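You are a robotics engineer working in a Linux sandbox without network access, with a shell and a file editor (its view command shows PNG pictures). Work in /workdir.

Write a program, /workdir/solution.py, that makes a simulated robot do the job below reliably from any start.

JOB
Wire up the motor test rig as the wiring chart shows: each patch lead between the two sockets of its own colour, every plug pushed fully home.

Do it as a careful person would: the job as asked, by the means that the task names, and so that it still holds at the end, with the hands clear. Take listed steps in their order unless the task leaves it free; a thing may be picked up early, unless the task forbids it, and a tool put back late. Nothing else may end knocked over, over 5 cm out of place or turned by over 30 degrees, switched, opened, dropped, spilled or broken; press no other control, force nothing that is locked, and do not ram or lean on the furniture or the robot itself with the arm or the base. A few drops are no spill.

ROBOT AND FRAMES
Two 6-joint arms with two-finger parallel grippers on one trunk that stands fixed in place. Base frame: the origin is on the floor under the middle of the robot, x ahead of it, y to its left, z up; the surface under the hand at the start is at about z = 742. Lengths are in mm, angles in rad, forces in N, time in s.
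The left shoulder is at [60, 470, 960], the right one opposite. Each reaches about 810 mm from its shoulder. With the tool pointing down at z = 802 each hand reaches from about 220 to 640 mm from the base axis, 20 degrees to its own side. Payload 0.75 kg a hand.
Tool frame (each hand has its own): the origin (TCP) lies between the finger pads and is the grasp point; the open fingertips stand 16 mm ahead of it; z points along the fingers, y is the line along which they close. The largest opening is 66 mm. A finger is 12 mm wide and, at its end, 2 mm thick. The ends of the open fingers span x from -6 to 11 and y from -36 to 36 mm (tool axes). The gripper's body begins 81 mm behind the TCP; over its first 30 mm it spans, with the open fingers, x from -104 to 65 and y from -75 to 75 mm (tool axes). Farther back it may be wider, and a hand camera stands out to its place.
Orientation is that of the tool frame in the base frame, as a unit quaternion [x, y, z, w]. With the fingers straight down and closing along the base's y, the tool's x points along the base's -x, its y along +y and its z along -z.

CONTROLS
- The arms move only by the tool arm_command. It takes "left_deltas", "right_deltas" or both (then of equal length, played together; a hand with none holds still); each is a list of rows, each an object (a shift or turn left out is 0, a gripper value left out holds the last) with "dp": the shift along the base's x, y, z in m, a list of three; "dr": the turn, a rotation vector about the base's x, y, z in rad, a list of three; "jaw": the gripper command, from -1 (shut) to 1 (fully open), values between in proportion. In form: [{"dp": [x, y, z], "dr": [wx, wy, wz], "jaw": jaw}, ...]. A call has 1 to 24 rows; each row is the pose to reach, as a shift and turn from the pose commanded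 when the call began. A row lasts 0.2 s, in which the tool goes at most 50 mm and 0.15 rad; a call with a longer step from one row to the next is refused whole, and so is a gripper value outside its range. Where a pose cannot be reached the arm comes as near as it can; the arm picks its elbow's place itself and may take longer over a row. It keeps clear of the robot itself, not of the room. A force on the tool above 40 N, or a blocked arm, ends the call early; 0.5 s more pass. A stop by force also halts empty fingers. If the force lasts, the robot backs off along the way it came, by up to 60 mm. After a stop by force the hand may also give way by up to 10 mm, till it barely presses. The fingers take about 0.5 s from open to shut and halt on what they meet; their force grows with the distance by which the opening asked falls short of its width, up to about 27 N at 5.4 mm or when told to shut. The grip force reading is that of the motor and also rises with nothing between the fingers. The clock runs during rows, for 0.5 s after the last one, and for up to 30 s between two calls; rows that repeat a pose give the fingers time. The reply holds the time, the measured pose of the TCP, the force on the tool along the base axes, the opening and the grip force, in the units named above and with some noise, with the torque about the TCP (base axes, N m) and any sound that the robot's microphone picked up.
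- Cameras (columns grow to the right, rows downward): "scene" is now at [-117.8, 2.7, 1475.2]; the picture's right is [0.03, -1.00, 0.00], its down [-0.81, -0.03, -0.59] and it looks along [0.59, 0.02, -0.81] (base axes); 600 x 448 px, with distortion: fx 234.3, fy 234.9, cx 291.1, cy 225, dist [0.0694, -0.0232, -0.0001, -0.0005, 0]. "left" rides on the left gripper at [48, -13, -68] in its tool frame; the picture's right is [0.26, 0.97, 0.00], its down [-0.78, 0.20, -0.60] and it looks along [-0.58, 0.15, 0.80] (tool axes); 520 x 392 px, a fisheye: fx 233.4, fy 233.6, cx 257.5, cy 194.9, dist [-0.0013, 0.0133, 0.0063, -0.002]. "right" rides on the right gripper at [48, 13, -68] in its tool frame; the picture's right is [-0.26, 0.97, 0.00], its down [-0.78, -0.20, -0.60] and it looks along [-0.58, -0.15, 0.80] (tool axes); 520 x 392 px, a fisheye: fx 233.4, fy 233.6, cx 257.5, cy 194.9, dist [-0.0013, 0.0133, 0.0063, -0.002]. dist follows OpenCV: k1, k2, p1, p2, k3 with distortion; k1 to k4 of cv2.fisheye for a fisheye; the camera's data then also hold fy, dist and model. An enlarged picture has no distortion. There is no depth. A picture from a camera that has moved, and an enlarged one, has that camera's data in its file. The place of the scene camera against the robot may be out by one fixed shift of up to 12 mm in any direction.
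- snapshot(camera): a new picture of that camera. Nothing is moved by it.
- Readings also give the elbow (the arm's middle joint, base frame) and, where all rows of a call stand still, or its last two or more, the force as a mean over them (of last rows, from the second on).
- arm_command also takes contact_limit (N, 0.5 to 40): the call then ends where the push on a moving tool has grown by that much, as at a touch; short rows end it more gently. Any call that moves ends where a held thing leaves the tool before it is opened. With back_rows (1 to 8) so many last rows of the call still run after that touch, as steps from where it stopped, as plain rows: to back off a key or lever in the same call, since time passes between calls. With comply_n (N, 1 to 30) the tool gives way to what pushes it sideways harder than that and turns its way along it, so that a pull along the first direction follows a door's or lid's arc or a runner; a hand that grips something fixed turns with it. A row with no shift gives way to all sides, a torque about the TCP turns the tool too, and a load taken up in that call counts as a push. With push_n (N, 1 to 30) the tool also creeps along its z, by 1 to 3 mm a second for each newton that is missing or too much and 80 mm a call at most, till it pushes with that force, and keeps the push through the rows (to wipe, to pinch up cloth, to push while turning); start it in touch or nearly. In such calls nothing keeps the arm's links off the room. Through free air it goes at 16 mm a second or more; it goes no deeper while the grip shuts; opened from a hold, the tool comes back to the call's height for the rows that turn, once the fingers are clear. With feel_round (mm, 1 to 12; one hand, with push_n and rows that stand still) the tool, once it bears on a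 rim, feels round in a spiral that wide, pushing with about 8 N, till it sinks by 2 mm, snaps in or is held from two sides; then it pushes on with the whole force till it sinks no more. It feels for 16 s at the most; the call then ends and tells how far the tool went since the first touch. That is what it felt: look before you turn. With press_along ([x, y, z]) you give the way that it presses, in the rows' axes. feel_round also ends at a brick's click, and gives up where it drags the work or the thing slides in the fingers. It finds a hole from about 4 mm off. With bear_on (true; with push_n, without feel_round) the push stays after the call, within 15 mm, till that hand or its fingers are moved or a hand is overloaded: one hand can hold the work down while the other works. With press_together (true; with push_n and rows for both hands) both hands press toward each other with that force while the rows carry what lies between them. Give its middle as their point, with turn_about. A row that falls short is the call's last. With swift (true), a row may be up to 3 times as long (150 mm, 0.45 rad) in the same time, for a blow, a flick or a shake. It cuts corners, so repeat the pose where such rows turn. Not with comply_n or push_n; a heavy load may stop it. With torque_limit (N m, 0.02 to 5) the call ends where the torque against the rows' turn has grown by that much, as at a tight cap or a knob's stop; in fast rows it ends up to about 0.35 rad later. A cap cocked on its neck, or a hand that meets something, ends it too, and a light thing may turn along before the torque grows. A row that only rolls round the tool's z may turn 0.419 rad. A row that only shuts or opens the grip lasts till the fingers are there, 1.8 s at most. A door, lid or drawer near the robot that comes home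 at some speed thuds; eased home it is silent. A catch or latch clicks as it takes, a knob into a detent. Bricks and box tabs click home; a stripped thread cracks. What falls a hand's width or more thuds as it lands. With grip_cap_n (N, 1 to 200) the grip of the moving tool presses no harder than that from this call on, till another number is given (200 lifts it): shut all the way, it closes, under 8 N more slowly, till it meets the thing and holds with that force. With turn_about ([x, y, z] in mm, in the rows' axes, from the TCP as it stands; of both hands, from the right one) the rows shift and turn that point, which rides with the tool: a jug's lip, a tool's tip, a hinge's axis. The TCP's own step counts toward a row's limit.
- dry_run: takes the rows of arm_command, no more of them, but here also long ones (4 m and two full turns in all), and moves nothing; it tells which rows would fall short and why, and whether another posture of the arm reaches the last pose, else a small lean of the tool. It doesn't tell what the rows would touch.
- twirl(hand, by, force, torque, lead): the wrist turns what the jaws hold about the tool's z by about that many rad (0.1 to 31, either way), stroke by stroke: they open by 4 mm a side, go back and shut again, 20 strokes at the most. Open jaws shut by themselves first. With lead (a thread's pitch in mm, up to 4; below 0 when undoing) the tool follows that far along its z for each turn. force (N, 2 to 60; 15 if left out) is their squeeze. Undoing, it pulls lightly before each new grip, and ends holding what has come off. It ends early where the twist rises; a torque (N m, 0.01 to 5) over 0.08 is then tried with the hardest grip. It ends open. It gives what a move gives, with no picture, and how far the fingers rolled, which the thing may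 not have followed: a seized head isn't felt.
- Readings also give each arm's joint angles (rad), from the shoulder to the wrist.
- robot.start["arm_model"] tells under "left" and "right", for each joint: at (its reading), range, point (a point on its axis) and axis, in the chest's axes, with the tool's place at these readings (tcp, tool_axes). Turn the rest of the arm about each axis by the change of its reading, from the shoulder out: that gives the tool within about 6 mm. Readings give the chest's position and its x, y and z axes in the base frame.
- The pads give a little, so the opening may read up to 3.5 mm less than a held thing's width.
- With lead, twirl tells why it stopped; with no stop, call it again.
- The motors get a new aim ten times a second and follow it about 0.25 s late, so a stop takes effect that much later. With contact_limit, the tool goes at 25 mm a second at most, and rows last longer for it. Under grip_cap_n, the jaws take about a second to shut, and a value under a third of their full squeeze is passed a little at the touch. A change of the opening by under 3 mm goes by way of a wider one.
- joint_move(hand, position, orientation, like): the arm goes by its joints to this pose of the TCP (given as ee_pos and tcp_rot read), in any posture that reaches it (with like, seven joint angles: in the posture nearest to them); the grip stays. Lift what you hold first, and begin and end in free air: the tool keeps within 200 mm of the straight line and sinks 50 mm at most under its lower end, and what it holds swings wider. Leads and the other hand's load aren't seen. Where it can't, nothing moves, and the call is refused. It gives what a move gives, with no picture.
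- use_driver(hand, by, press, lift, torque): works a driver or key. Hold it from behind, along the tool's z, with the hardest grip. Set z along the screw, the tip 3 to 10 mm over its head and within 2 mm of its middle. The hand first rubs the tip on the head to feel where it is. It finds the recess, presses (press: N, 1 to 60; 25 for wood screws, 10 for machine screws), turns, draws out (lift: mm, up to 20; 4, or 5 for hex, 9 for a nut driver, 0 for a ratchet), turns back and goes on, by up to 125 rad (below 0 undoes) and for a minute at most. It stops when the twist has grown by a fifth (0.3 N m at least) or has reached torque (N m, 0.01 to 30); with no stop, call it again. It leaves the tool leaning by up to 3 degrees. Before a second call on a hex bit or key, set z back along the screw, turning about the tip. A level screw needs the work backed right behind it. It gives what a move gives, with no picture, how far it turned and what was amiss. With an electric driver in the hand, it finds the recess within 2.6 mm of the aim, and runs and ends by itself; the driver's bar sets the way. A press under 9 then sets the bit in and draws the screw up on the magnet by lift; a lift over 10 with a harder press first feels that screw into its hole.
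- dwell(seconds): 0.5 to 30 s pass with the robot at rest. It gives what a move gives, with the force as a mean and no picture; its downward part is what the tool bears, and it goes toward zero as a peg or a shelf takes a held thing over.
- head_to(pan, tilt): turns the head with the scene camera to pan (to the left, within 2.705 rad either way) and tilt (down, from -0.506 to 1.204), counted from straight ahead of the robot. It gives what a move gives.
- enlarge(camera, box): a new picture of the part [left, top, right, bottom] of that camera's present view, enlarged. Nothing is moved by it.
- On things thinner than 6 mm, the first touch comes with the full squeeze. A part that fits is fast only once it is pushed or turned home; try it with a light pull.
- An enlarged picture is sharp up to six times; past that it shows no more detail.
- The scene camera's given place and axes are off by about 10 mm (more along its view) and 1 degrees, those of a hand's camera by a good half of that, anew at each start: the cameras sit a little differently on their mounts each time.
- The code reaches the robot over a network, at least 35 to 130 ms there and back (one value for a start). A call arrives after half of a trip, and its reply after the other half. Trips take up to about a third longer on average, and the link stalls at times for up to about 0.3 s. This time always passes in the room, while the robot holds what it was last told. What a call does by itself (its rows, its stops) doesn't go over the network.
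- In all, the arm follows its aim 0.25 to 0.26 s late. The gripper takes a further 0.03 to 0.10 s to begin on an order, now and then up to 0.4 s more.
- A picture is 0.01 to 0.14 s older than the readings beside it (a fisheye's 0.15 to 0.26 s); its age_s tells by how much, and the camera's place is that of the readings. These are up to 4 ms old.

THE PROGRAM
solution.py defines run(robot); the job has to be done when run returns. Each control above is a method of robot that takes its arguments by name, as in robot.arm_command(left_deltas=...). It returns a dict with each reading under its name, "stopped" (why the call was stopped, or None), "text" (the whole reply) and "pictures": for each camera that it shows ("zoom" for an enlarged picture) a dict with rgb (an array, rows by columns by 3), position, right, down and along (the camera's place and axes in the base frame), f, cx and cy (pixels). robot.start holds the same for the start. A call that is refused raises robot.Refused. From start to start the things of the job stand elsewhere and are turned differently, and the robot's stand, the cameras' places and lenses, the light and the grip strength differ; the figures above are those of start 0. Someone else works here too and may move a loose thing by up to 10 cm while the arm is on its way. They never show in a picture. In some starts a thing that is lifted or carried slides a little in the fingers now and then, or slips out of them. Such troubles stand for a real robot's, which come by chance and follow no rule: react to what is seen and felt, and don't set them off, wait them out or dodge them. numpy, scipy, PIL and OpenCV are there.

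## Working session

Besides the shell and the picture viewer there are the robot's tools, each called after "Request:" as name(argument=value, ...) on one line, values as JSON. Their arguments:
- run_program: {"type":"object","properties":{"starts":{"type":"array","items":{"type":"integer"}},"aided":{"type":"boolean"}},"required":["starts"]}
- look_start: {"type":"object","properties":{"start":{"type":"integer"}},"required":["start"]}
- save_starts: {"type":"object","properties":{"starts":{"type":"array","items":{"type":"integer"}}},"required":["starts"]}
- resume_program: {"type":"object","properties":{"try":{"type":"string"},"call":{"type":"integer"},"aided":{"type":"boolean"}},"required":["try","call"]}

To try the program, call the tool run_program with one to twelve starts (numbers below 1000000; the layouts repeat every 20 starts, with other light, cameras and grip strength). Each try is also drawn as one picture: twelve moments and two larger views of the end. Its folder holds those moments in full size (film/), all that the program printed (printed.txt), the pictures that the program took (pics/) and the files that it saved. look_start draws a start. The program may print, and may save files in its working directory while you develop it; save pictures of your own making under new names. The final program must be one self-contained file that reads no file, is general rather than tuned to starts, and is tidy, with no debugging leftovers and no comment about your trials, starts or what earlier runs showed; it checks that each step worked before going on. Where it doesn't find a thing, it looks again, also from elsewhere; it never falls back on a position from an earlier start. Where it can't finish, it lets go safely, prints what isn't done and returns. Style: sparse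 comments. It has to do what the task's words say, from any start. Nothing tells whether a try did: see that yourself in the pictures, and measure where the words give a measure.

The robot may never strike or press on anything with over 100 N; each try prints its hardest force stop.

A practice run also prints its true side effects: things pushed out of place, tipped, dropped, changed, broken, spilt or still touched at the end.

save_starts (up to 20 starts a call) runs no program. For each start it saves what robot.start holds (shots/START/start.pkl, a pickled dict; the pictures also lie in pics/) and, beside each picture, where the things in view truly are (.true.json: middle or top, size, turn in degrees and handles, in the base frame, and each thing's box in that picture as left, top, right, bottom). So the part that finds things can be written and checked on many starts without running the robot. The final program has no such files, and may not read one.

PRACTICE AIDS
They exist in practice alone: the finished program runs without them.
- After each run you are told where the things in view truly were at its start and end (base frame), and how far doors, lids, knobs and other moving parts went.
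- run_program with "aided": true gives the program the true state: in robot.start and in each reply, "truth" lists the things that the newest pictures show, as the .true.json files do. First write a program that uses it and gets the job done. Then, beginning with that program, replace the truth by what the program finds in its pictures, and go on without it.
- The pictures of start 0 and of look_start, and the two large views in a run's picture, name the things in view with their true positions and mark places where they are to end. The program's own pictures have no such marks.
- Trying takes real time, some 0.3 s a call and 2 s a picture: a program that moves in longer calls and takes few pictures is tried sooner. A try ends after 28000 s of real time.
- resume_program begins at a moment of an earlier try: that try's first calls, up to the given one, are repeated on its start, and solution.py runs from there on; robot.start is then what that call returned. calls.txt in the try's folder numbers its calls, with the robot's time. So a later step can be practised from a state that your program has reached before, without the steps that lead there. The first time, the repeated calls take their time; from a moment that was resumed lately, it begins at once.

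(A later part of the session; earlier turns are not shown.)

```bash
cd /workdir && cat dev/p4_hand.py dev/p5_bench.py
```

```text
from p3_plug import *
#--


def attitude(yaw, tilt):
    """Fingers down and leaning forward by `tilt` degrees."""
    return rot(Z * yaw) @ rot(-Y * np.radians(tilt)) @ np.diag([-1.0, 1, -1])


def enlarge(robot, camera, lens, pose, points, margin=0):
    lens.T = pose
    uv, size = lens.project(np.asarray(points, float)), np.array(lens.rgb.shape[1::-1])
    low, high = np.clip(uv.min(0) - margin, 0, size - 40), np.clip(uv.max(0) + margin, 40, size)
    box = [int(v) for v in (*low, *np.maximum(high, low + 40))]
    return View(robot.enlarge(camera=camera, box=box)['pictures']['zoom'])


class Arm(Geometry):
    """Moves a hand to true poses, making up for the sag and the friction of its joints."""
    STIFFNESS = np.array([74, 230, 230, 40, 72, 14]) * 1000.0

    def __init__(self, robot, hand):
        super().__init__(robot.start, hand)
        self.robot, self.hand, self.side = robot, hand, 1 if hand == 'left' else -1
        self.lens = View(robot.start['pictures'][hand])
        self.snapped = False
        self.update(robot.start)
        self.start_afresh()

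    def update(self, reply):
        self.read = read_pose(reply, self.hand)
        self.q = np.array(reply[self.hand + '_joint angles'])[self.JOINTS]
        self.gap = reply[self.hand + '_finger_gap']
        self.snapped |= 'snap' in str(reply.get('heard'))
        if reply.get('stopped'):
            log('STOP', reply['stopped'])  #dbg
            self.start_afresh()
            self.aim = self.read
        self.force = np.array(reply.get(self.hand + '_mean force') or reply[self.hand + '_wrist_force'])  #dbg
        DBG['t'] = reply['clock']  #dbg

    def start_afresh(self):
        self.slack, self.load = np.zeros(6), np.zeros(6)
        self.aim = self.command(self.read)

    @property
    def pose(self):
        return self.true(self.read, self.q)

    def play(self, q):
        """Half the width of the band in which friction holds each joint."""
        _, axes, points = self.chain(q)
        return np.array([5, 2.5 - 0.023 * np.cross(axes[1], points[4] - points[1])[2], 6.3, 1.2, 1.4, 4]) / 1000

    def command(self, read, load=np.zeros(6)):
        """The command that holds the tool at this reading while it exerts a force and a torque."""
        q = self.angles(read)
        T, axes, points = self.chain(q)
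        elbow, wrist, tool = (np.cross(axes, c - points)[:, 2] / 1e6 for c in (points[2], points[4], T[:3, 3]))
        sag = np.array([0, 75 * elbow[1] - 46 * wrist[1] + 46 * tool[1], 46 * wrist[2] + 2 * tool[2], 55 * tool[3], 62 * tool[4], 0])
        give = np.c_[np.cross(axes, T[:3, 3] - points), axes] @ load / self.STIFFNESS
        return nudge(read, difference(self.chain(q + sag + self.slack * self.play(q) + give)[0], T))

    def line(self, a, b, speed, least):
        """Rows along a straight line. Where the wrist swings far, the hand turns as its joints would by themselves."""
        d, qa, qb = difference(b, a), self.angles(a), self.angles(b)

        def at(share):
            T = nudge(a, d * share)
            return frame(self.chain(qa + share * (qb - qa))[0][:3, :3], T[:3, 3]) if np.abs(qb - qa)[3:].max() > 0.7 else T
        turn = max(np.linalg.norm(difference(at(s + 0.125), at(s))[3:]) for s in np.arange(0, 1, 0.125)) * 8
        size = max(np.linalg.norm(d[:3]) / 34, turn / 0.1, least) / speed
        steps = np.r_[0.5, np.ones(int(size)), 0.5, 0.2] if size > 1 else np.ones(2)
        return [at(share) for share in np.cumsum(steps) / steps.sum()]

    def move(self, *goals, gap=None, speed=1.0, rest=1, touch=False, load=np.zeros(6)):
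        """Goes through the goals, taking up a load on the way. Returns whether it got through without a stop."""
        path, aims = [self.read], []
        for goal in goals:
            path += self.line(path[-1], self.to_read(goal), speed, np.abs(load - self.load)[:3].max() / 6)
        q = np.array([self.angles(T) for T in path])
        for T, step, now in zip(path[1:], np.diff(q, axis=0), np.linspace(self.load, load, len(path))[1:]):
            self.slack = np.clip(self.slack + np.clip(step / 6e-4, -1, 1), -1, 1)
            aims.append(self.command(T, now))
        self.load = load
        aims += aims[-1:] * rest
        for first in range(0, len(aims), 24):
            rows = [dict(dp=list(d[:3] / 1000), dr=list(d[3:])) for d in (difference(a, self.aim) for a in aims[first:first + 24])]
            if gap is not None:
                rows[0]['jaw'] = gap / 33 - 1
            reply = self.robot.arm_command(**{self.hand + '_deltas': rows})
            self.aim = aims[first + len(rows) - 1]
            self.update(reply)
            note('move', hand=self.hand, goal=path[-1], read=self.read, q=self.q, slack=self.slack, rows=rows, reply=reply)  #dbg
            if reply['stopped']:
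                return False
        if not touch:
            if np.linalg.norm(difference(path[-1], path[0])[:3]) < 45:
                self.slack = np.clip(self.slack + (q[-1] - self.angles(self.read)) / self.play(q[-1]), -1, 1)
            self.aim = self.command(self.read)
        return True

    def settle(self, goal, tolerance):
        """Corrects until the fingertips are within a tolerance of the goal's, for each of the tool's axes."""
        for _ in range(3):
            miss = apply(inverse(goal) @ self.pose, 14 * Z) - 14 * Z
            log('  settle', miss)  #dbg
            if (np.abs(miss) < tolerance).all():
                break
            self.move(goal)

    def unwind(self):
        """Turns the wrist back if it has flipped over."""
        q = self.angles(self.read)
        if np.abs(q - self.q).max() > 1:
            log('UNWIND', self.q)  #dbg
            self.update(self.robot.joint_move(hand=self.hand, position=list(self.read[:3, 3]), like=list(np.insert(q, 2, 0)),
                                              orientation=list(Rot.from_matrix(self.read[:3, :3]).as_quat())))
            self.start_afresh()

    def grip(self, gap):
        self.update(self.robot.arm_command(**{self.hand + '_deltas': [dict(jaw=gap / 33 - 1)]}))

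    def snapshot(self):
        return self.place(View(self.robot.snapshot(camera=self.hand)['pictures'][self.hand]), self.q)

    def zoom(self, points, margin=0):
        eye = self.pose @ nudge(self.mount, self.x[21:])
        return self.place(enlarge(self.robot, self.hand, self.lens, eye, points, margin), self.q)

    def fingers(self, view, length=30):
        """Each finger's corners, and whether it is the one on the far side from the camera."""
        return [(apply(view.tool, finger(self.gap, side, length)), side == self.side) for side in (1, -1)]

    def see_tips(self, view, reach):
        rays = [find_fingertip(view, view.tool, self.gap, side, reach) for side in (1, -1)]
        if any(ray is None for ray in rays):
            return False
        self.tips = list(zip(rays, fingertips(self.gap)))
        self.learn()
        return True
from p4_hand import *
#--


def hand_points(gap):
    """Points on the outside of the fingers and the gripper's body, in the tool frame."""
    fingers = [finger(gap, side, length)[4:] for length in np.r_[0:45:3, 45:97:8] for side in (1, -1)]
    return np.concatenate(fingers + [list(product(np.linspace(-104, 65, 7), np.linspace(-75, 75, 5), (-81, -111)))])


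def sockets_of(colour):
    return [k for k, (c, _) in enumerate(SOCKETS) if c == colour]


class Bench:
    """What is known of the rig and the leads."""

    def __init__(self, robot):
        self.robot, self.lens = robot, View(robot.start['pictures']['scene'])
        self.filled = set()
        self.stands = {}  # for each plug pushed home: how far it has seemed to stand out since
        self.missed = []  # colour and place of each plug that wasn't taken up

    def scene_views(self):
        views = [enlarge(self.robot, 'scene', self.lens, self.eye, [[x, y + d, z] for x, z in ((230, TABLE), (580, 820)) for d in (-200, 200)])
                 for y in self.middle + np.array([330, 0, -330])]
        for v in views:
            v.T = self.eye
        return views

    def survey(self):
        for pan, tilt in ((0, 0.92), (0.2, 0.8), (-0.2, 0.8), (0, 1.05)):
            self.robot.head_to(pan=pan, tilt=tilt)
            self.eye, self.middle = View(self.robot.snapshot(camera='scene')['pictures']['scene']).told, 0
            rig = find_rig(self.scene_views())
            if rig:
                self.S, self.eye = rig
                self.face, self.middle = self.S[0, 0], self.S[:, 1].mean()
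                log('rig', self.S[0])  #dbg
                return True
        return False

    def empty(self, colour):
        return [k for k in sockets_of(colour) if k not in self.filled]

    def anchors(self, colour):
        """Where this lead's cable leaves its seated plugs."""
        return [self.S[k] + (TAIL_END - BARREL_END) * X for k in sockets_of(colour) if k in self.filled]

    def look(self):
        self.top = TopView(self.scene_views(), (200, self.middle - 520), (640, self.middle + 520))
        for k in range(len(SOCKETS)):
            self.check_socket(k)
        self.loose = {colour: self.find_plugs(colour, self.top) for colour in COLOURS}
        log('stands', ' '.join('%d:%.1f' % (k, s[-1]) for k, s in self.stands.items() if s), 'proud', self.proud())  #dbg
        note('look', views=self.top.views, loose=self.loose, S=self.S, home=set(self.filled), stands=self.stands)  #dbg

    def check_socket(self, k):
        socket, view = self.S[k], self.top.best_view(self.S[k])
        disc = socket + [(DISC_R + 1) * rot(X * a)[:, 1] for a in np.arange(0, 6.3, 0.4)]
        fit = min((fit_plug(view, SOCKETS[k][0], frame(p=socket - (BARREL_END + out) * X), [3, 0.5, 0.05, 0.002, 0.02], self.top.mat,
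                            [(disc, False)], (2, 1.2, 0.8)) for out in (0, 4, 8)), key=lambda f: f.misfit)
        if fit.share > 0.55:
            if k not in self.filled: log('FOUND IN', k, fit.share)  #dbg
            self.filled.add(k)
            self.stands.get(k, []).append(socket[0] - BARREL_END - fit.pose[0, 3])
        elif fit.share < 0.3 and k in self.filled and find_socket(view, socket, 2) is not None:
            log('CAME OUT', k, fit.share)  #dbg
            self.filled.remove(k)
            self.stands.pop(k, None)

    def proud(self):
        """The filled sockets whose plugs may not be fully home."""
        def out(stands):
            return stands and (stands[-1] > 2 or np.mean(stands[-2:]) - np.median(stands[:3]) > 0.8)
        return [k for k in sorted(self.filled) if k not in self.stands or out(self.stands[k])]

    def misses(self, colour, plug):
        return sum(c == colour and np.linalg.norm(place - plug[:3, 3]) < 12 for c, place in self.missed)

    def find_plugs(self, colour, top):
        wanted, found = len(self.empty(colour)), []
        free = (top.P[..., 0] < self.face - 4) | (np.abs(top.P[..., 1] - self.middle) > 335)
        for score, pose in top.plugs(colour, free) if wanted else []:
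            fit = fit_plug(top.best_view(pose[:3, 3]), colour, pose, [3, 2, 0.3, 0.02, 0.15], top.mat)
            if score + fit.share > 1.3:
                found.append((score + fit.share - 0.15 * self.misses(colour, fit.pose), fit.pose))
        found.sort(key=lambda f: -f[0])
        if len(found) < wanted or wanted and found[wanted - 1][0] < 1.7: log('look', colour, wanted, np.array([f[0] for f in found]))  #dbg
        return [pose for _, pose in found[:wanted]]

    def clear(self, tool, gap, margin, own=None):
        """Whether the hand keeps off the rig, what stands on it and the seated plugs."""
        P = apply(tool, hand_points(gap))
        height = np.interp(P[:, 0] - self.face, [-margin - 0.01, -margin, 25, 100, 110], [-99, 76, 95, 95, 400])
        height += 45 * (P[:, 0] > self.face + 55) * (np.abs(P[:, 1] - self.S[-4:, 1].mean()) < 45)
        hit = (np.abs(P[:, 1] - self.middle) < 330) & (P[:, 2] < TABLE + height)
        for k in self.filled - {own}:
            d = P - self.S[k]
            hit |= (d[:, 0] > -43) & (np.hypot(d[:, 1], np.maximum(d[:, 2], 0)) < BARREL_R + 1.5) & (d[:, 2] > -12)
        return not hit.any()

    def clutter(self, colour, plug):
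        """How much of each other colour lies where the fingers would close on a plug."""
        return {c: 8 * share for c, share in self.top.covered(plug, np.arange(-8, 11, 2), np.arange(-11, 12)).items() if c != colour}

    def crowding(self, colour, plug):
        """How unfit a place is for leaving a plug."""
        shares = self.top.covered(plug, np.arange(-36, 37, 3), np.arange(-20, 21, 2))
        return 12 * (sum(shares.values()) - shares[colour]) + max(plug[0, 3] - self.face + 120, 0) / 40

    def under(self, colour):
        """For each other colour, over how many steps it lies across this loose lead."""
        path = [T[:2, 3] for p in self.loose[colour] for T in self.top.follow(colour, apply(p, TAIL_END * X)[:2], heading(p) + np.pi)[:42]]
        return {c: (self.top.read(cv2.erode(m, np.ones((2, 2))), np.array([path])) > 0.5).sum() if path else 0 for c, m in self.top.member.items()}

    def drape(self, colour):
        """Points along which a lead will lie once both its plugs are in."""
        a, b = self.S[sockets_of(colour), :2]
        turn = (a + b) / 2 - [40 + np.sqrt(CABLE ** 2 - (a[1] - b[1]) ** 2) / 2, 0]
        return np.concatenate([np.linspace(end - [65, 0], turn, 20) for end in (a, b)])

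    def order(self, late):
        """The leads still to do, in the order in which they get least in each other's way."""
        todo = [c for c in COLOURS if self.empty(c)]
        before = np.zeros((len(todo), len(todo)))
        for i, a in enumerate(todo):
            crowds, drape, under = [self.clutter(a, plug) for plug in self.loose[a]], self.drape(a), self.under(a)
            for j, b in enumerate(todo):
                if a != b:
                    covers = sum(np.exp(-((drape - p[:2, 3]) ** 2).sum(1).min() / 22 ** 2) for p in self.loose[b])
                    before[i, j] = (covers + sum(2 * crowd[b] for crowd in crowds) + min(under[b], 1.5)
                                    + 4 * (a in late) + 2 * (len(self.empty(a)) > len(self.empty(b))) + 0.01 * (j < i))
        best = {(): (0, [])}
        for size in range(1, len(todo) + 1):
            for group in combinations(range(len(todo)), size):
                rests = [(i, tuple(j for j in group if j != i)) for i in group]
                best[group] = min((before[i, list(rest)].sum() + best[rest][0], [i] + best[rest][1]) for i, rest in rests)
        return [todo[i] for i in best[tuple(range(len(todo)))][1]]

    def cables(self, colour):
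        """Follows a lead from each plug in sight. Yields points, pointing to a loose end, with their distance from it."""
        ends = [(apply(p, TAIL_END * X), heading(p), True) for p in self.loose[colour]]
        for tail in self.anchors(colour):
            ray = tail - self.eye[:3, 3]
            ends.append((tail + ray * (LYING_Z - tail[2]) / ray[2], 0, False))
        if not ends:
            core = cv2.blur(self.top.member[colour], (3, 3)) * (self.top.P[..., 0] < self.face - 10)
            start = self.top.P.reshape(-1, 3)[core.argmax()]
            ends = [(start, yaw, False) for yaw in np.arange(0, 6.3, 0.8)]
        for tail, yaw, loose in ends:
            for n, pose in enumerate(self.top.follow(colour, tail[:2], yaw + np.pi), 1):
                if loose and 3 < n < 35:
                    yield pose @ frame(rot(Z * np.pi)), 4 * n, True
                if n > (35 if self.anchors(colour) or loose else 5) and len(self.loose[colour]) < len(self.empty(colour)):
                    yield pose, CABLE - 4 * n, False
```

```bash
cd /workdir && cat dev/p6_job.py
```

```text
from p5_bench import *
#--

OPEN, LET_GO = 21.0, 17.0
CARRY_Z = TABLE + 83
PIN = PIN_END - BARREL_END
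TILTS = {30: 0, 22: 0.3, 38: 0.4, 15: 0.6, 45: 1, 8: 1.2}  # leans of the hand, with their costs
SEARCH = [(0.3, 0.3), (0.3, 0.3), (1.1, 0.9), (-0.9, 0.9), (0.2, -1), (0.2, 1.8), (1.6, -0.5), (-1.4, -0.5), (0, 0)]
Way = namedtuple('Way', 'cost arm tilt plug k')


def box_round(pose, low, high):
    return apply(pose, list(product(*zip(low, high))))


def grasp_pose(plug, tilt):
    """The tool's pose with the fingertips on both sides of a plug's barrel, as low as its underside."""
    R = attitude(heading(plug), tilt)
    return frame(R, plug[:3, 3] - 4.2 * rot(Z * heading(plug))[:, 0] - BARREL_R * Z - R @ [6, 0, 16])


def backed(tool, distance):
    return tool @ frame(p=-distance * Z)


def raised(tool, height):
    return shifted(tool, max(height - tool[2, 3], 0) * Z)


def holds_plug(arm):
    return 8.5 < arm.gap < 11.5


class Job:
    def __init__(self, robot):
        self.arms = [Arm(robot, 'left'), Arm(robot, 'right')]
        self.bench = Bench(robot)
        self.fails, self.pushes = Counter(), Counter()

    def park(self):
        for arm in self.arms:
            rest = frame(attitude(0, 30), (330, 480 * arm.side, 950))
            for _ in range(3):
                if np.linalg.norm(difference(arm.pose, rest)[:3]) < 40:
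                    break
                arm.move(*[raised(arm.pose, 860)] * int(arm.pose[2, 3] < 850), rest, gap=OPEN, rest=0)
                arm.unwind()

    def see_sockets(self, arm, view, reach):
        S, hidden = self.bench.S, [corners for corners, _ in arm.fingers(view, 48)]
        found = {k: find_socket(view, S[k], reach, hidden) for k in range(len(S)) if unit(S[k] - view.T[:3, 3])[0] > 0.55}
        return {k: p for k, p in found.items() if p is not None}

    def calibrate(self, arm):
        """Learns where the hand's camera sits, then how the arm's readings depart from the sockets that it sees."""
        side, S, face = arm.side, self.bench.S, self.bench.face
        for y in (260, 200, 140, 80, 320):
            arm.move(frame(attitude(0, 6), (340, y * side, 880)), gap=OPEN)
            view = arm.zoom(apply(arm.pose, fingertips(OPEN)), 55)
            note('tips', view=view, hand=arm.hand, gap=arm.gap)  #dbg
            if arm.see_tips(view, 14) and arm.see_tips(arm.place(view, arm.q), 2):
                break
        log(arm.hand, 'mount', arm.x[21:24], y)  #dbg
        end = S[0 if side > 0 else -1, 1] * side
        stations = [(-100, min(end - 50, 250), 870, -0.2, 45), (-130, 50, 860, 0.3, 45), (-70, 20, 840, -0.3, 38),
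                    (-60, end / 2, 840, -0.35, 35), (-60, end - 30, 840, 0.3, 30)]
        views = []
        for x, y, z, yaw, most in stations:
            poses = [frame(attitude(yaw * side, tilt), (face + x, y * side, z)) for tilt in range(most, 5, -4)]
            arm.move(poses[np.argmin([arm.strain(pose) + 0.3 * i for i, pose in enumerate(poses)])], gap=66, rest=3)
            view = arm.snapshot()
            found = match_row([view], face, view.T[1, 3], 260, 4, 4) if len(arm.postures) < 2 else self.see_sockets(arm, view, 8)
            log(arm.hand, 'station', len(found), np.mean([found[k] - S[k] for k in found], 0) if found else '', arm.q)  #dbg
            note('station', view=view, hand=arm.hand)  #dbg
            arm.saw(view, found.values(), S[list(found)])
            arm.learn()
            views.append(view)
        arm.postures, arm.sights = [], []
        for view in views:
            found = self.see_sockets(arm, arm.place(view, view.q), 3)
            arm.saw(view, found.values(), S[list(found)])
        arm.learn()
        e = np.linalg.norm(arm.fit.fun[:-27].reshape(-1, 3), axis=1); x = arm.x  #dbg
        log(arm.hand, len(e), 'res %.1f %.1f' % (np.median(e), e.max()), 'b', x[:3], 'dq', np.degrees(x[3:9]), 'fl', np.degrees(x[10:14]), 'm', x[21:24], np.degrees(x[24:]))  #dbg
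        self.park()
        return bool(arm.tips) and len(arm.postures) > 2

    def reach_cost(self, arm, plug, tilt):
        tool = grasp_pose(plug, tilt)
        cost = TILTS[tilt] + max(arm.strain(tool), arm.strain(backed(tool, 50)))
        return cost if cost < np.inf and self.bench.clear(tool, OPEN, 6) else np.inf

    def takes(self, plug):
        """The arms and leans that reach something lying at this pose, with their costs."""
        options = [(self.reach_cost(arm, plug, tilt), arm, tilt) for arm in self.arms for tilt in TILTS]
        return sorted((o for o in options if o[0] < np.inf), key=lambda o: o[0])

    def seat_cost(self, arm, k, tool):
        cost = max(arm.strain(tool), arm.strain(shifted(tool, -48 * X)))
        return cost if cost < np.inf and self.bench.clear(tool, LET_GO, 1.5, k) else np.inf

    def seat_pose(self, arm, k, held):
        """The cheapest turn of a held plug about its pin that lets the arm seat it, as (cost, the plug's pose)."""
        seats = {roll: frame(rot(-X * np.radians(roll) * arm.side), self.bench.S[k] - BARREL_END * X) for roll in (0, 8, -8, 15, -15, 22)}
        return min(((abs(roll) / 16 + self.seat_cost(arm, k, seat @ inverse(held)), seat) for roll, seat in seats.items()), key=lambda o: o[0])

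    def ways(self, colour, plug, k):
        """Ways to take a plug to a socket, the cheapest first. Those that need a stop on the table cost 10 more."""
        return sorted((Way(cost + min(self.seat_pose(arm, k, inverse(grasp_pose(plug, tilt)) @ plug)[0], 10), arm, tilt, plug, k)
                       for cost, arm, tilt in self.takes(plug)), key=lambda w: w.cost)

    def best_way(self, colour):
        bench, options = self.bench, []
        for plug, k in product(bench.loose[colour], bench.empty(colour)):
            socket, misses = bench.S[k], bench.misses(colour, plug)
            cost = 2 * sum(bench.clutter(colour, plug).values()) + 1.5 * misses + np.linalg.norm(socket - plug[:3, 3]) / 400
            for other in (p[:3, 3] for p in bench.loose[colour] if p is not plug):
                # Better not to pass over the lead's other plug, to twist the lead or to drag that plug along.
                cost += 0.7 * ((socket[1] - plug[1, 3]) * (other[1] - plug[1, 3]) > 0)
                cost += 0.5 * ((k == sockets_of(colour)[0]) != (plug[1, 3] > other[1]))
                cost += max(np.linalg.norm(socket - other) - 0.8 * CABLE, 0) / 60
            options += [w._replace(cost=w.cost + cost + misses % 2 * (w.tilt > 20)) for w in self.ways(colour, plug, k)]
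        return min(options, key=lambda w: w.cost, default=None)

    def locate(self, arm, view, colour, plug):
        """Finds a plug in a hand picture; it may lie raised on other leads."""
        fits, ray = [], self.bench.eye[:3, 3] - plug[:3, 3]
        for height in (0, 8, 16, 26):
            fits.append(fit_plug(view, colour, shifted(plug, ray * height / ray[2]), [4, 4, 2, 0.15 if height else 0.04, 0.08],
                                 arm.mat, arm.fingers(view), (5, 3, 1.5, 0.8)))
            if fits[-1].share > 0.8:
                break
        pose, share, _ = min(fits, key=lambda f: f.misfit)
        ray, height = view.T[:3, 3] - pose[:3, 3], pose[2, 3] - LYING_Z
        log('hover', colour, 'share %.2f' % share, 'h %.1f' % height, 'shift', pose[:3, 3] - plug[:3, 3], np.degrees(rotvec(pose[:3, :3] @ plug[:3, :3].T)), 'q', arm.q)  #dbg
        note('hover', view=view, hand=arm.hand, colour=colour, plug=plug, seen=pose, gap=arm.gap)  #dbg
        if share < 0.5:
            return None
        return lying(*(pose[:3, 3] - ray * height / ray[2])[:2], heading(pose)) if height < 4.5 else pose

    def aim_fingers(self, view, colour, plug, mat):
        """Where along a plug, and how wide on either side of it, the fingers have the most room."""
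        along, across = np.arange(-17, 14), np.arange(-15, 15.1, 0.5)
        uv = view.project(apply(plug, grid(-3 * Z, X, along, Y, across)))
        own = depth_in(uv, view.project(np.concatenate(plug_bodies(plug)))) > -0.008 * view.f[0]
        things = sum(m * ~own if c == colour else m for c, m in memberships(view.at(uv)[0], mat).items())
        options = []
        for shift, left, right in product((0, -3, 3, -6), (5, 3, 1.5), (5, 3, 1.5)):
            patch = things[np.abs(along - shift + 1) < 9][:, (across < BARREL_R + left + 2) & (across > -BARREL_R - right - 2)]
            options.append((patch.sum() / 2 + abs(shift) + 6 / left + 6 / right, shift, left, right))
        log('  room', np.array(min(options)))  #dbg
        return min(options)[1:]

    def hover(self, arm, grasp):
        above = backed(grasp, 50)
        return arm.move(raised(above, 850), above, gap=OPEN, rest=2)

    def descend(self, arm, grasp, gap, tolerance):
        arm.move(backed(grasp, 15), gap=gap)
        arm.settle(backed(grasp, 15), [2.5, tolerance, 4])
        down = arm.move(backed(grasp, 3), shifted(grasp, -2 * Z), speed=0.3, touch=True)
        log('down miss', arm.pose[:3, 3] - grasp[:3, 3], 'tip z %.1f' % (apply(arm.pose, [6, 0, 16])[2] - TABLE), arm.force)  #dbg
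        return down and arm.move(arm.pose, touch=True, rest=0)

    def let_go(self, arm, gap):
        arm.grip(gap)
        arm.move(backed(arm.pose, 45), rest=0)

    def pick(self, arm, colour, plug, tilt):
        """Takes hold of a loose plug. Returns its pose in the tool frame, or None."""
        if not self.hover(arm, grasp_pose(plug, tilt)):
            return None
        view = arm.zoom(np.r_[box_round(plug, (-50, -25, 0), (35, 25, 15)), apply(arm.pose, fingertips(OPEN))], 15)
        arm.mat = mat_colour(view.rgb)
        plug = self.locate(arm, view, colour, plug)
        if plug is None:
            return None
        shift, left, right = self.aim_fingers(view, colour, plug, arm.mat)
        gap, grasp = 2 * BARREL_R + left + right, grasp_pose(plug @ frame(p=(shift, (left - right) / 2, 0)), tilt)
        if self.bench.clear(grasp, gap, 2) and self.descend(arm, grasp, gap, 0.6 + 0.3 * min(left, right)):
            arm.grip(0)
            log('shut', arm.gap, arm.pose[:3, 3] - grasp[:3, 3], arm.force)  #dbg
            if holds_plug(arm):
                held = inverse(frame(grasp[:3, :3], [*arm.pose[:2, 3], grasp[2, 3]])) @ plug
                held[1, 3] = 0
                return held
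        self.let_go(arm, gap)
        return None

    def carry(self, arm, goal):
        """Draws the held plug out from under other leads and takes it over them to the goal."""
        start, way = arm.pose, []
        if start[2, 3] < SOCKET_Z - 12:
            start = shifted(start, 28 * unit(start[:3, 0] * [1, 1, 0]) + 3 * Z)
            start[0, 3] = min(start[0, 3], self.bench.face - 85)
            way.append(start)
        way += [raised(start, CARRY_Z), raised(goal, CARRY_Z), goal]
        return arm.move(*way, rest=2) and holds_plug(arm)

    def in_hand(self, arm, view, colour, held):
        """Measures how the plug lies in the fingers."""
        fits = []
        for x, z, pitch in ((0, 0, 0), (5, 0, 0), (-5, 0, 0), (0, 0, 0.2), (0, 0, -0.2), (0, -4, 0), (0, 4, 0), (0, 0, 0.4), (0, 0, -0.4)):
            guess = view.tool @ held @ frame(rot(Y * pitch), (x, 0, z))
            fits.append(fit_plug(view, colour, guess, [2.5, 0.3, 1.5, 0.08, 0.008], arm.mat, arm.fingers(view)))
            if fits[-1].share > 0.85:
                break
        pose, share, _ = min(fits, key=lambda f: f.misfit)
        seen = inverse(view.tool) @ pose
        log('held share %.2f' % share, (inverse(held) @ seen)[:3, 3], np.degrees(rotvec((inverse(held) @ seen)[:3, :3])), 'q', arm.q)  #dbg
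        note('held', view=view, hand=arm.hand, colour=colour, held=held, seen=pose, gap=arm.gap, mat=arm.mat)  #dbg
        return seen if share > 0.5 else held

    def press(self, arm, home, tip, depth, force, rest=3):
        """Aims the pin at a depth while pushing along it. Returns the depth that it has got to."""
        load = force * np.r_[X, np.cross(home[:3, :3] @ tip, X)]
        arm.move(shifted(home, (depth - PIN) * X), load=load, touch=True, rest=rest)
        log('  press', force, '%.1f' % depth, PIN * X + apply(arm.pose, tip) - apply(home, tip), np.degrees(difference(arm.pose, home)[3:]), arm.force, 'SNAP' * arm.snapped)  #dbg
        return PIN + (apply(arm.pose, tip) - apply(home, tip))[0]

    def push_home(self, arm, home, tip):
        """Pushes harder as long as the pin goes on into the socket, till it snaps home. Returns its depth."""
        arm.snapped, depth = False, PIN + (apply(arm.pose, tip) - apply(home, tip))[0]
        for force, least in ((11, min(depth + 2.5, 7)), (16, 8), (21, 8), (26, 8)):
            depth = self.press(arm, home, tip, min(depth + 2, PIN), force)
            if arm.snapped or depth < least or not holds_plug(arm):
                break
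        return self.press(arm, home, tip, min(depth, PIN), 0, 1)

    def plug_in(self, arm, k, held):
        """Carries the held plug to its socket and pushes it home."""
        bench, colour, socket = self.bench, SOCKETS[k][0], self.bench.S[k]
        for attempt, (dy, dz) in enumerate(SEARCH):
            cost, seat = self.seat_pose(arm, k, held)
            if cost == np.inf:
                log('no seat')  #dbg
                return False
            # Stand back and a little aside, so that the camera sees both the plug and the socket.
            look = shifted(seat, -48 * X) @ inverse(held) @ frame(p=0.9 * (arm.mount[1, 3] + arm.x[22]) * Y)
            if not (arm.move(look, rest=2) and holds_plug(arm) if attempt else self.carry(arm, look)):
                log('lost', arm.gap)  #dbg
                return False
            view = arm.zoom(np.r_[box_round(arm.pose @ held, (-34, -7, -7), (30, 7, 7)), box_round(frame(p=socket), (0, -14, -14), (0, 14, 14))], 8)
            before, held = held, self.in_hand(arm, view, colour, held)
            found = find_socket(view, bench.S[k], 6, [corners for corners, _ in arm.fingers(view, 48)] + plug_bodies(view.tool @ held))
            log('socket', None if found is None else found - bench.S[k], np.array(DBG['sock']))  #dbg
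            note('socket', found=found, socket=bench.S[k])  #dbg
            if found is not None:
                socket = found
                arm.saw(view, [found], [bench.S[k]])
            home, tip = shifted(seat, socket - bench.S[k] + [0, dy * arm.side, dz]) @ inverse(held), apply(held, PIN_END * X)
            if np.linalg.norm(difference(held, before)[3:]) > 0.15 or self.seat_cost(arm, k, seat @ inverse(held)) == np.inf:
                continue

            def at(depth):
                return shifted(home, (depth - PIN) * X)
            arm.move(at(-26), at(-12), speed=0.25)
            trace = [apply(arm.pose, tip) - socket]  #dbg
            arm.move(at(-4.5), speed=0.2)
            trace.append(apply(arm.pose, tip) - socket)  #dbg
            arm.move(at(-1.5), at(3), speed=0.3, touch=True)
            trace.append(apply(arm.pose, tip) - socket)  #dbg
            log('entry', *trace, arm.force)  #dbg
            depth = self.push_home(arm, home, tip)
            trace.append(apply(arm.pose, tip) - socket)  #dbg
            note('entry', trace=trace, tool=arm.pose, held=held, socket=socket, q=arm.q, k=k, off=(dy * arm.side, dz), hand=arm.hand, snapped=arm.snapped, found=found)  #dbg
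            if arm.snapped or not holds_plug(arm):
                break
            if depth > 7:
                self.press(arm, home, tip, -3, -12, 1)
            arm.move(at(-14), speed=0.5, touch=True, rest=0)
        if arm.snapped:
            self.let_go(arm, LET_GO)
            bench.filled.add(k)
            bench.stands[k] = []
        arm.learn()
        return arm.snapped

    def put_down(self, arm, k, tilt):
        """Lays the held plug in a free place from which it can be taken to its socket."""
        bench, colour = self.bench, SOCKETS[k][0]
        spots = [lying(x, y, yaw) for x, y, yaw in product((330, 365, 400), bench.middle + np.arange(-360, 361, 20), (0, 0.7, -0.7))]
        spots = [s for s in spots if all(np.linalg.norm(apply(s, TAIL_END * X) - a) < 0.8 * CABLE for a in bench.anchors(colour))]
        spots.sort(key=lambda s: bench.crowding(colour, s) + abs(s[1, 3] - bench.S[k, 1]) / 200 + abs(heading(s)))
        spots = [s for s in spots if self.reach_cost(arm, s, tilt) < np.inf]
        spot = next((s for s in spots[:40] if self.ways(colour, s, k)[0].cost < 10), spots[0] if spots else None)
        log('put down', None if spot is None else (spot[:2, 3], heading(spot)))  #dbg
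        if spot is not None:
            self.carry(arm, shifted(grasp_pose(spot, tilt), 15 * Z))
        if holds_plug(arm):
            arm.move(shifted(arm.pose, (TABLE + 1 - apply(arm.pose, [6, 0, 16])[2]) * Z), speed=0.4, touch=True)
        self.let_go(arm, OPEN)

    def fetch(self, way):
        arm, colour = way.arm, SOCKETS[way.k][0]
        log('== way', colour, 'cost %.1f' % way.cost, way.plug[:2, 3], '%.0f' % np.degrees(heading(way.plug)), 'to', way.k, self.bench.S[way.k, 1].round(), arm.hand, way.tilt)  #dbg
        arm.snapped = False
        held = self.pick(arm, colour, way.plug, way.tilt)
        if held is None:
            self.bench.missed.append((colour, way.plug[:3, 3]))
            return False
        if self.plug_in(arm, way.k, held):
            return True
        if holds_plug(arm):
            self.put_down(arm, way.k, way.tilt)
        else:
            self.let_go(arm, OPEN)
        return False

    def plan_tug(self, colour):
        """A clear piece of cable near a loose end, and where to draw it so that the plug comes to lie free."""
        bench, grips = self.bench, []
        for pose, length, seen in bench.cables(colour):
            on = bench.top.covered(pose, np.arange(-8, 9, 2), np.arange(-1, 2))[colour]
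            beside = sum(bench.top.covered(pose, np.arange(-10, 11, 2), np.r_[-10:-3, 4:11]).values())
            if on > 0.5:
                grips.append((12 * beside + abs(length - 32) / 40 + seen + 2 * bench.misses(colour, pose), pose, length))
        goal_y = bench.S[bench.empty(colour), 1].mean()
        for _, pose, length in sorted(grips, key=lambda g: g[0]):
            options = []
            for facing in (pose, pose @ frame(rot(Z * np.pi))):
                for cost, arm, tilt in self.takes(facing)[:3]:
                    for far, angle in product((130, 100, 70), np.arange(0, 2 * np.pi, np.pi / 8)):
                        way = rot(Z * angle)[:, 0]
                        end = pose[:3, 3] - far * way
                        rest = lying(*(end + (length - TAIL_END) * way)[:2], angle)
                        slack = all(np.linalg.norm(end - a) < CABLE - length - 50 for a in bench.anchors(colour))
                        if slack and end[0] > 260 and abs(end[1] - bench.middle) < 370:
                            options.append((cost + bench.crowding(colour, rest) + 1.5 * (1 - way @ pose[:3, 0]) + 0.7 * (1 - way[0])
                                            + abs(rest[1, 3] - goal_y) / 300 - far / 100, arm, tilt, facing, -far * way))
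            for _, arm, tilt, facing, pull in sorted(options, key=lambda o: o[0]):
                if self.reach_cost(arm, shifted(facing, pull), tilt) < np.inf:
                    return arm, grasp_pose(facing, tilt), pull, pose[:3, 3]
        return None

    def tug(self, colour):
        """Draws a plug that can't be taken out into the open by its cable."""
        plan = self.plan_tug(colour)
        if plan is None:
            log('no tug', colour)  #dbg
            return False
        arm, grasp, pull, place = plan
        log('== tug', colour, place, pull, arm.hand)  #dbg
        self.bench.missed.append((colour, place))
        if self.hover(arm, grasp):
            if self.descend(arm, grasp, 16, 2):
                arm.grip(0)
                log('tug grip', arm.gap, 'tip z %.1f' % (apply(arm.pose, [6, 0, 16])[2] - TABLE))  #dbg
                if 0.8 < arm.gap < 4.5:
                    arm.move(shifted(grasp, 4 * Z), shifted(grasp, pull + 4 * Z), speed=0.5)
                    log('tugged', arm.gap, arm.pose[:3, 3] - grasp[:3, 3], arm.force)  #dbg
            self.let_go(arm, 16)
        return True

    def push_again(self, k):
        """Takes hold of a plug in its socket and pushes it home."""
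        bench = self.bench
        self.pushes[k] += 1
        out = (bench.stands.get(k) or [3])[-1]
        plug = frame(p=bench.S[k] - (BARREL_END + out) * X)
        options = [(cost + dear, arm, seat, held) for tilt, dear in TILTS.items() for held in [inverse(grasp_pose(plug, tilt)) @ plug]
                   for arm in self.arms for cost, seat in [self.seat_pose(arm, k, held)]]
        cost, arm, seat, held = min(options, key=lambda o: o[0])
        log('== again', k, out, cost, arm.hand)  #dbg
        home = seat @ inverse(held)
        grasp = shifted(home, -out * X)
        if cost == np.inf or not self.hover(arm, grasp):
            return
        if self.descend(arm, shifted(grasp, 2.5 * Z), LET_GO, 1):
            arm.grip(0)
            log('shut', arm.gap, arm.pose[:3, 3] - grasp[:3, 3], arm.force)  #dbg
            if holds_plug(arm):
                self.push_home(arm, home, apply(held, PIN_END * X))
                bench.stands[k] = []
        self.let_go(arm, LET_GO)

    def search(self, colour):
        """Looks for a lead's loose plugs with a hand camera, where its cable was last seen."""
        bench = self.bench
        ends = [(length, pose[:3, 3]) for pose, length, seen in bench.cables(colour) if not seen]
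        x, y, _ = min(ends, key=lambda e: e[0])[1] if ends else bench.S[sockets_of(colour)].mean(0) - 120 * X
        pose = frame(attitude(0, 0), (np.clip(x - 40, 260, bench.face - 110), np.clip(y, bench.middle - 400, bench.middle + 400), 900))
        arm = min(self.arms, key=lambda a: a.strain(pose))
        if arm.strain(pose) < np.inf and arm.move(pose, gap=66, rest=2):
            found = bench.find_plugs(colour, TopView([arm.snapshot()], (x - 120, y - 120), (x + 120, y + 120)))
            log('search', colour, x, y, [p[:2, 3] for p in found])  #dbg
            bench.loose[colour] = found or bench.loose[colour]
        self.park()

    def step(self):
        """Does the next thing that is needed. Returns False when there is none, or none that can be done."""
        bench = self.bench
        order = bench.order([c for c in COLOURS if self.fails[c] >= 4])
        log('order', order)  #dbg
        for colour in (c for c in order if self.fails[c] < 12):
            if not bench.loose[colour]:
                self.search(colour)
            way = self.best_way(colour)
            self.fails[colour] += 1
            if (way is None or self.fails[colour] % 3 == 0) and self.tug(colour):
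                return True
            if way is not None:
                if self.fetch(way):
                    self.fails[colour] = 0
                return True
        for k in bench.proud():
            if self.pushes[k] < 3:
                self.push_again(k)
                return True
        return any(self.fails[c] < 12 for c in order)

    def work(self):
        """Returns what is left undone."""
        self.park()
        if not self.bench.survey():
            return ['everything: the rig was not found']
        self.arms = [arm for arm in self.arms if self.calibrate(arm) or self.calibrate(arm)]
        self.bench.look()
        for _ in range(70):
            if not self.step():
                break
            self.park()
            self.bench.look()
        return ([f'the {c} lead is not plugged in' for c in COLOURS if self.bench.empty(c)]
                + [f'a {SOCKETS[k][0]} plug may not be fully home' for k in self.bench.proud()])


def run(robot):
    DBG['file'], DBG['log'] = open('notes.pkl', 'wb'), open('log.txt', 'w')  #dbg
    job = Job(robot)
    try:
        undone = job.work()
    except robot.Refused as refusal:
        undone = [f'the rest of the wiring: {refusal}']
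        job.park()
    print('Not done: ' + '; '.join(undone) if undone else 'All nine leads are plugged in.')
```

```bash
cd /workdir; cat dev/rd.py dev/fake.py dev/f2.py dev/v1.py build.py
```

```text
import pickle,glob,sys
from p6_job import *
def V(d):
    v=View.__new__(View); v.__dict__.update(d); return v
def notes(path,kinds=None):
    f=open(path+'/notes.pkl','rb')
    while True:
        try: k,t,d=pickle.load(f)
        except Exception: return
        if kinds and k not in kinds: continue
        for a in d:
            if isinstance(d[a],dict) and d[a].get('isview'): d[a]=V(d[a])
            if a=='views': d[a]=[V(w) for w in d[a]]
        yield k,t,d
def draw(view,poses,size=330,text='',flip=True,extra=()):
    im=np.clip(255*(view.rgb/255.)**0.8,0,255).astype(np.uint8).copy()
    for pose,col in poses:
        if pose is None: continue
        P,n,_=outline(view,pose)
        for p in view.project(apply(pose,np.r_[P,[[PIN_END,0,0]]])): cv2.circle(im,tuple(map(int,np.round(p))),2,col,-1)
    for P in extra:
        if P is not None: cv2.drawMarker(im,tuple(map(int,np.round(view.project(P)))),(0,255,255),0,14,1)
    if flip: im=im[::-1,::-1]
    k=size/max(im.shape[:2]); im=cv2.resize(im,None,fx=k,fy=k,interpolation=cv2.INTER_AREA)
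    out=np.zeros((size,size,3),np.uint8); out[:im.shape[0],:im.shape[1]]=im[:size,:size]
    cv2.putText(out,text,(3,size-6),0,0.45,(255,0,255),1,cv2.LINE_AA); return out
def tile(ims,cols,name='view/b.png'):
    ims=ims+[np.zeros_like(ims[0])]*(-len(ims)%cols)
    cv2.imwrite(name,np.vstack([np.hstack(ims[i:i+cols]) for i in range(0,len(ims),cols)])[...,::-1])
import sys,time; sys.path.insert(0,'dev')
from rd import *
class R:
    start=pickle.load(open('shots/0/start.pkl','rb'))
def job_at(d,views=None):
    j=Job(R()); b=j.bench
    b.S=d['S']; b.face,b.middle=b.S[0,0],b.S[:,1].mean(); b.eye=d['views'][0].T
    b.filled=set(d['home']); b.stands={k:[] for k in b.filled}
    b.scene_views=lambda: d['views']
    return j
import sys,re
# compact step summary; f2.py [-a] runs... (only troubled steps unless -a)
def nums(s): return [float(x) for x in re.findall(r'-?\d+\.?\d*',s)]
ALL='-a' in sys.argv
for p in [a for a in sys.argv[1:] if a!='-a']:
    steps=[]; out=None
    for l in open(p+'/log.txt'):
        w=l.split()
        if '== way' in l:
            steps.append(w[0]+' '+w[3]+' '+('L' if 'left' in l else 'R')+re.search(r'to (\d+)',l).group(1)+' t'+w[-1]+' c'+w[5]+' (%.0f %.0f %.0f)'%tuple(nums(l.split('cost')[1])[1:4]))
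        elif '== tug' in l or '== again' in l: steps.append(' '.join(w)[:90])
        elif not steps: continue
        elif ' hover ' in l: n=nums(l.split('share')[1]); steps[-1]+=' hv%.2f'%n[0]+(' h%.0f'%n[1] if n[1]>4.5 else '')
        elif ' down miss' in l: steps[-1]+=' tz%.1f'%nums(l.split('tip z')[1])[0]
        elif ' shut ' in l: g=nums(l.split('shut')[1])[0]; steps[-1]+='' if 9.5<g<10.5 else ' GAP%.1f'%g
        elif ' held share' in l:
            n=nums(l.split('share')[1]); steps[-1]+=' |%.2f'%n[0]+(' x%+.0f z%+.0f p%+.0f'%(n[1],n[3],n[5]) if max(abs(n[1]),abs(n[3]),abs(n[5]))>3.5 else '')
        elif ' socket None' in l: steps[-1]+=' NOSOCK'
        elif ' press 0 ' in l:
            n=nums(l.split('press')[1]); steps[-1]+=(' OK%.0f'%n[2] if 'SNAP' in l else ' d%.0f(%.0f %.0f)'%tuple(n[2:5]))
        elif 'STOP' in l: steps[-1]+=' STOP:'+('slip' if 'left the tool' in l else 'force' if 'force' in l else 'blocked')
        elif w[1] in ('lost','no','put','tug','tugged','search','UNWIND','FOUND','CAME'): steps[-1]+=' ['+' '.join(w[1:])[:34]+']'
    clean=[s for s in steps if s.count('|')==1 and ' OK' in s and 'STOP' not in s and '[' not in s]
    print(p,len(steps),'steps,',len(clean),'clean')
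    for s in steps:
        if ALL or s not in clean: print('  ',s[:330])
import sys; sys.path.insert(0,'dev')
from rd import *
# v1.py run[:t0:t1] ... : hover / held fits
ims=[]
for a in sys.argv[1:]:
    run,t0,t1=(a.split(':')+['0','9999'])[:3] if ':' in a else (a,0,9999)
    N=list(notes('runs/'+run,('hover','held','socket')))
    for i,(k,t,d) in enumerate(N):
        if k=='socket' or not float(t0)<=t<=float(t1): continue
        s=N[i+1][2] if k=='held' and i+1<len(N) and N[i+1][0]=='socket' else {}
        ims.append(draw(d['view'],[(d['seen'],(255,255,0))],400,'%s %s %.0f'%(run[-7:],k,t),extra=[s.get('found')]))
tile(ims,4)
import sys,glob
final='final' in sys.argv
out=''
for f in sorted(glob.glob('/workdir/dev/p[0-9]_*.py')):
    s=open(f).read()
    if '#--\n' in s: s=s.split('#--\n',1)[1]
    out+=s
if final: out=''.join(l for l in out.splitlines(True) if not l.rstrip().endswith('#dbg'))
open('/workdir/solution.py','w').write(out)
compile(out,'solution.py','exec'); print(len(out.splitlines()),'lines')
```

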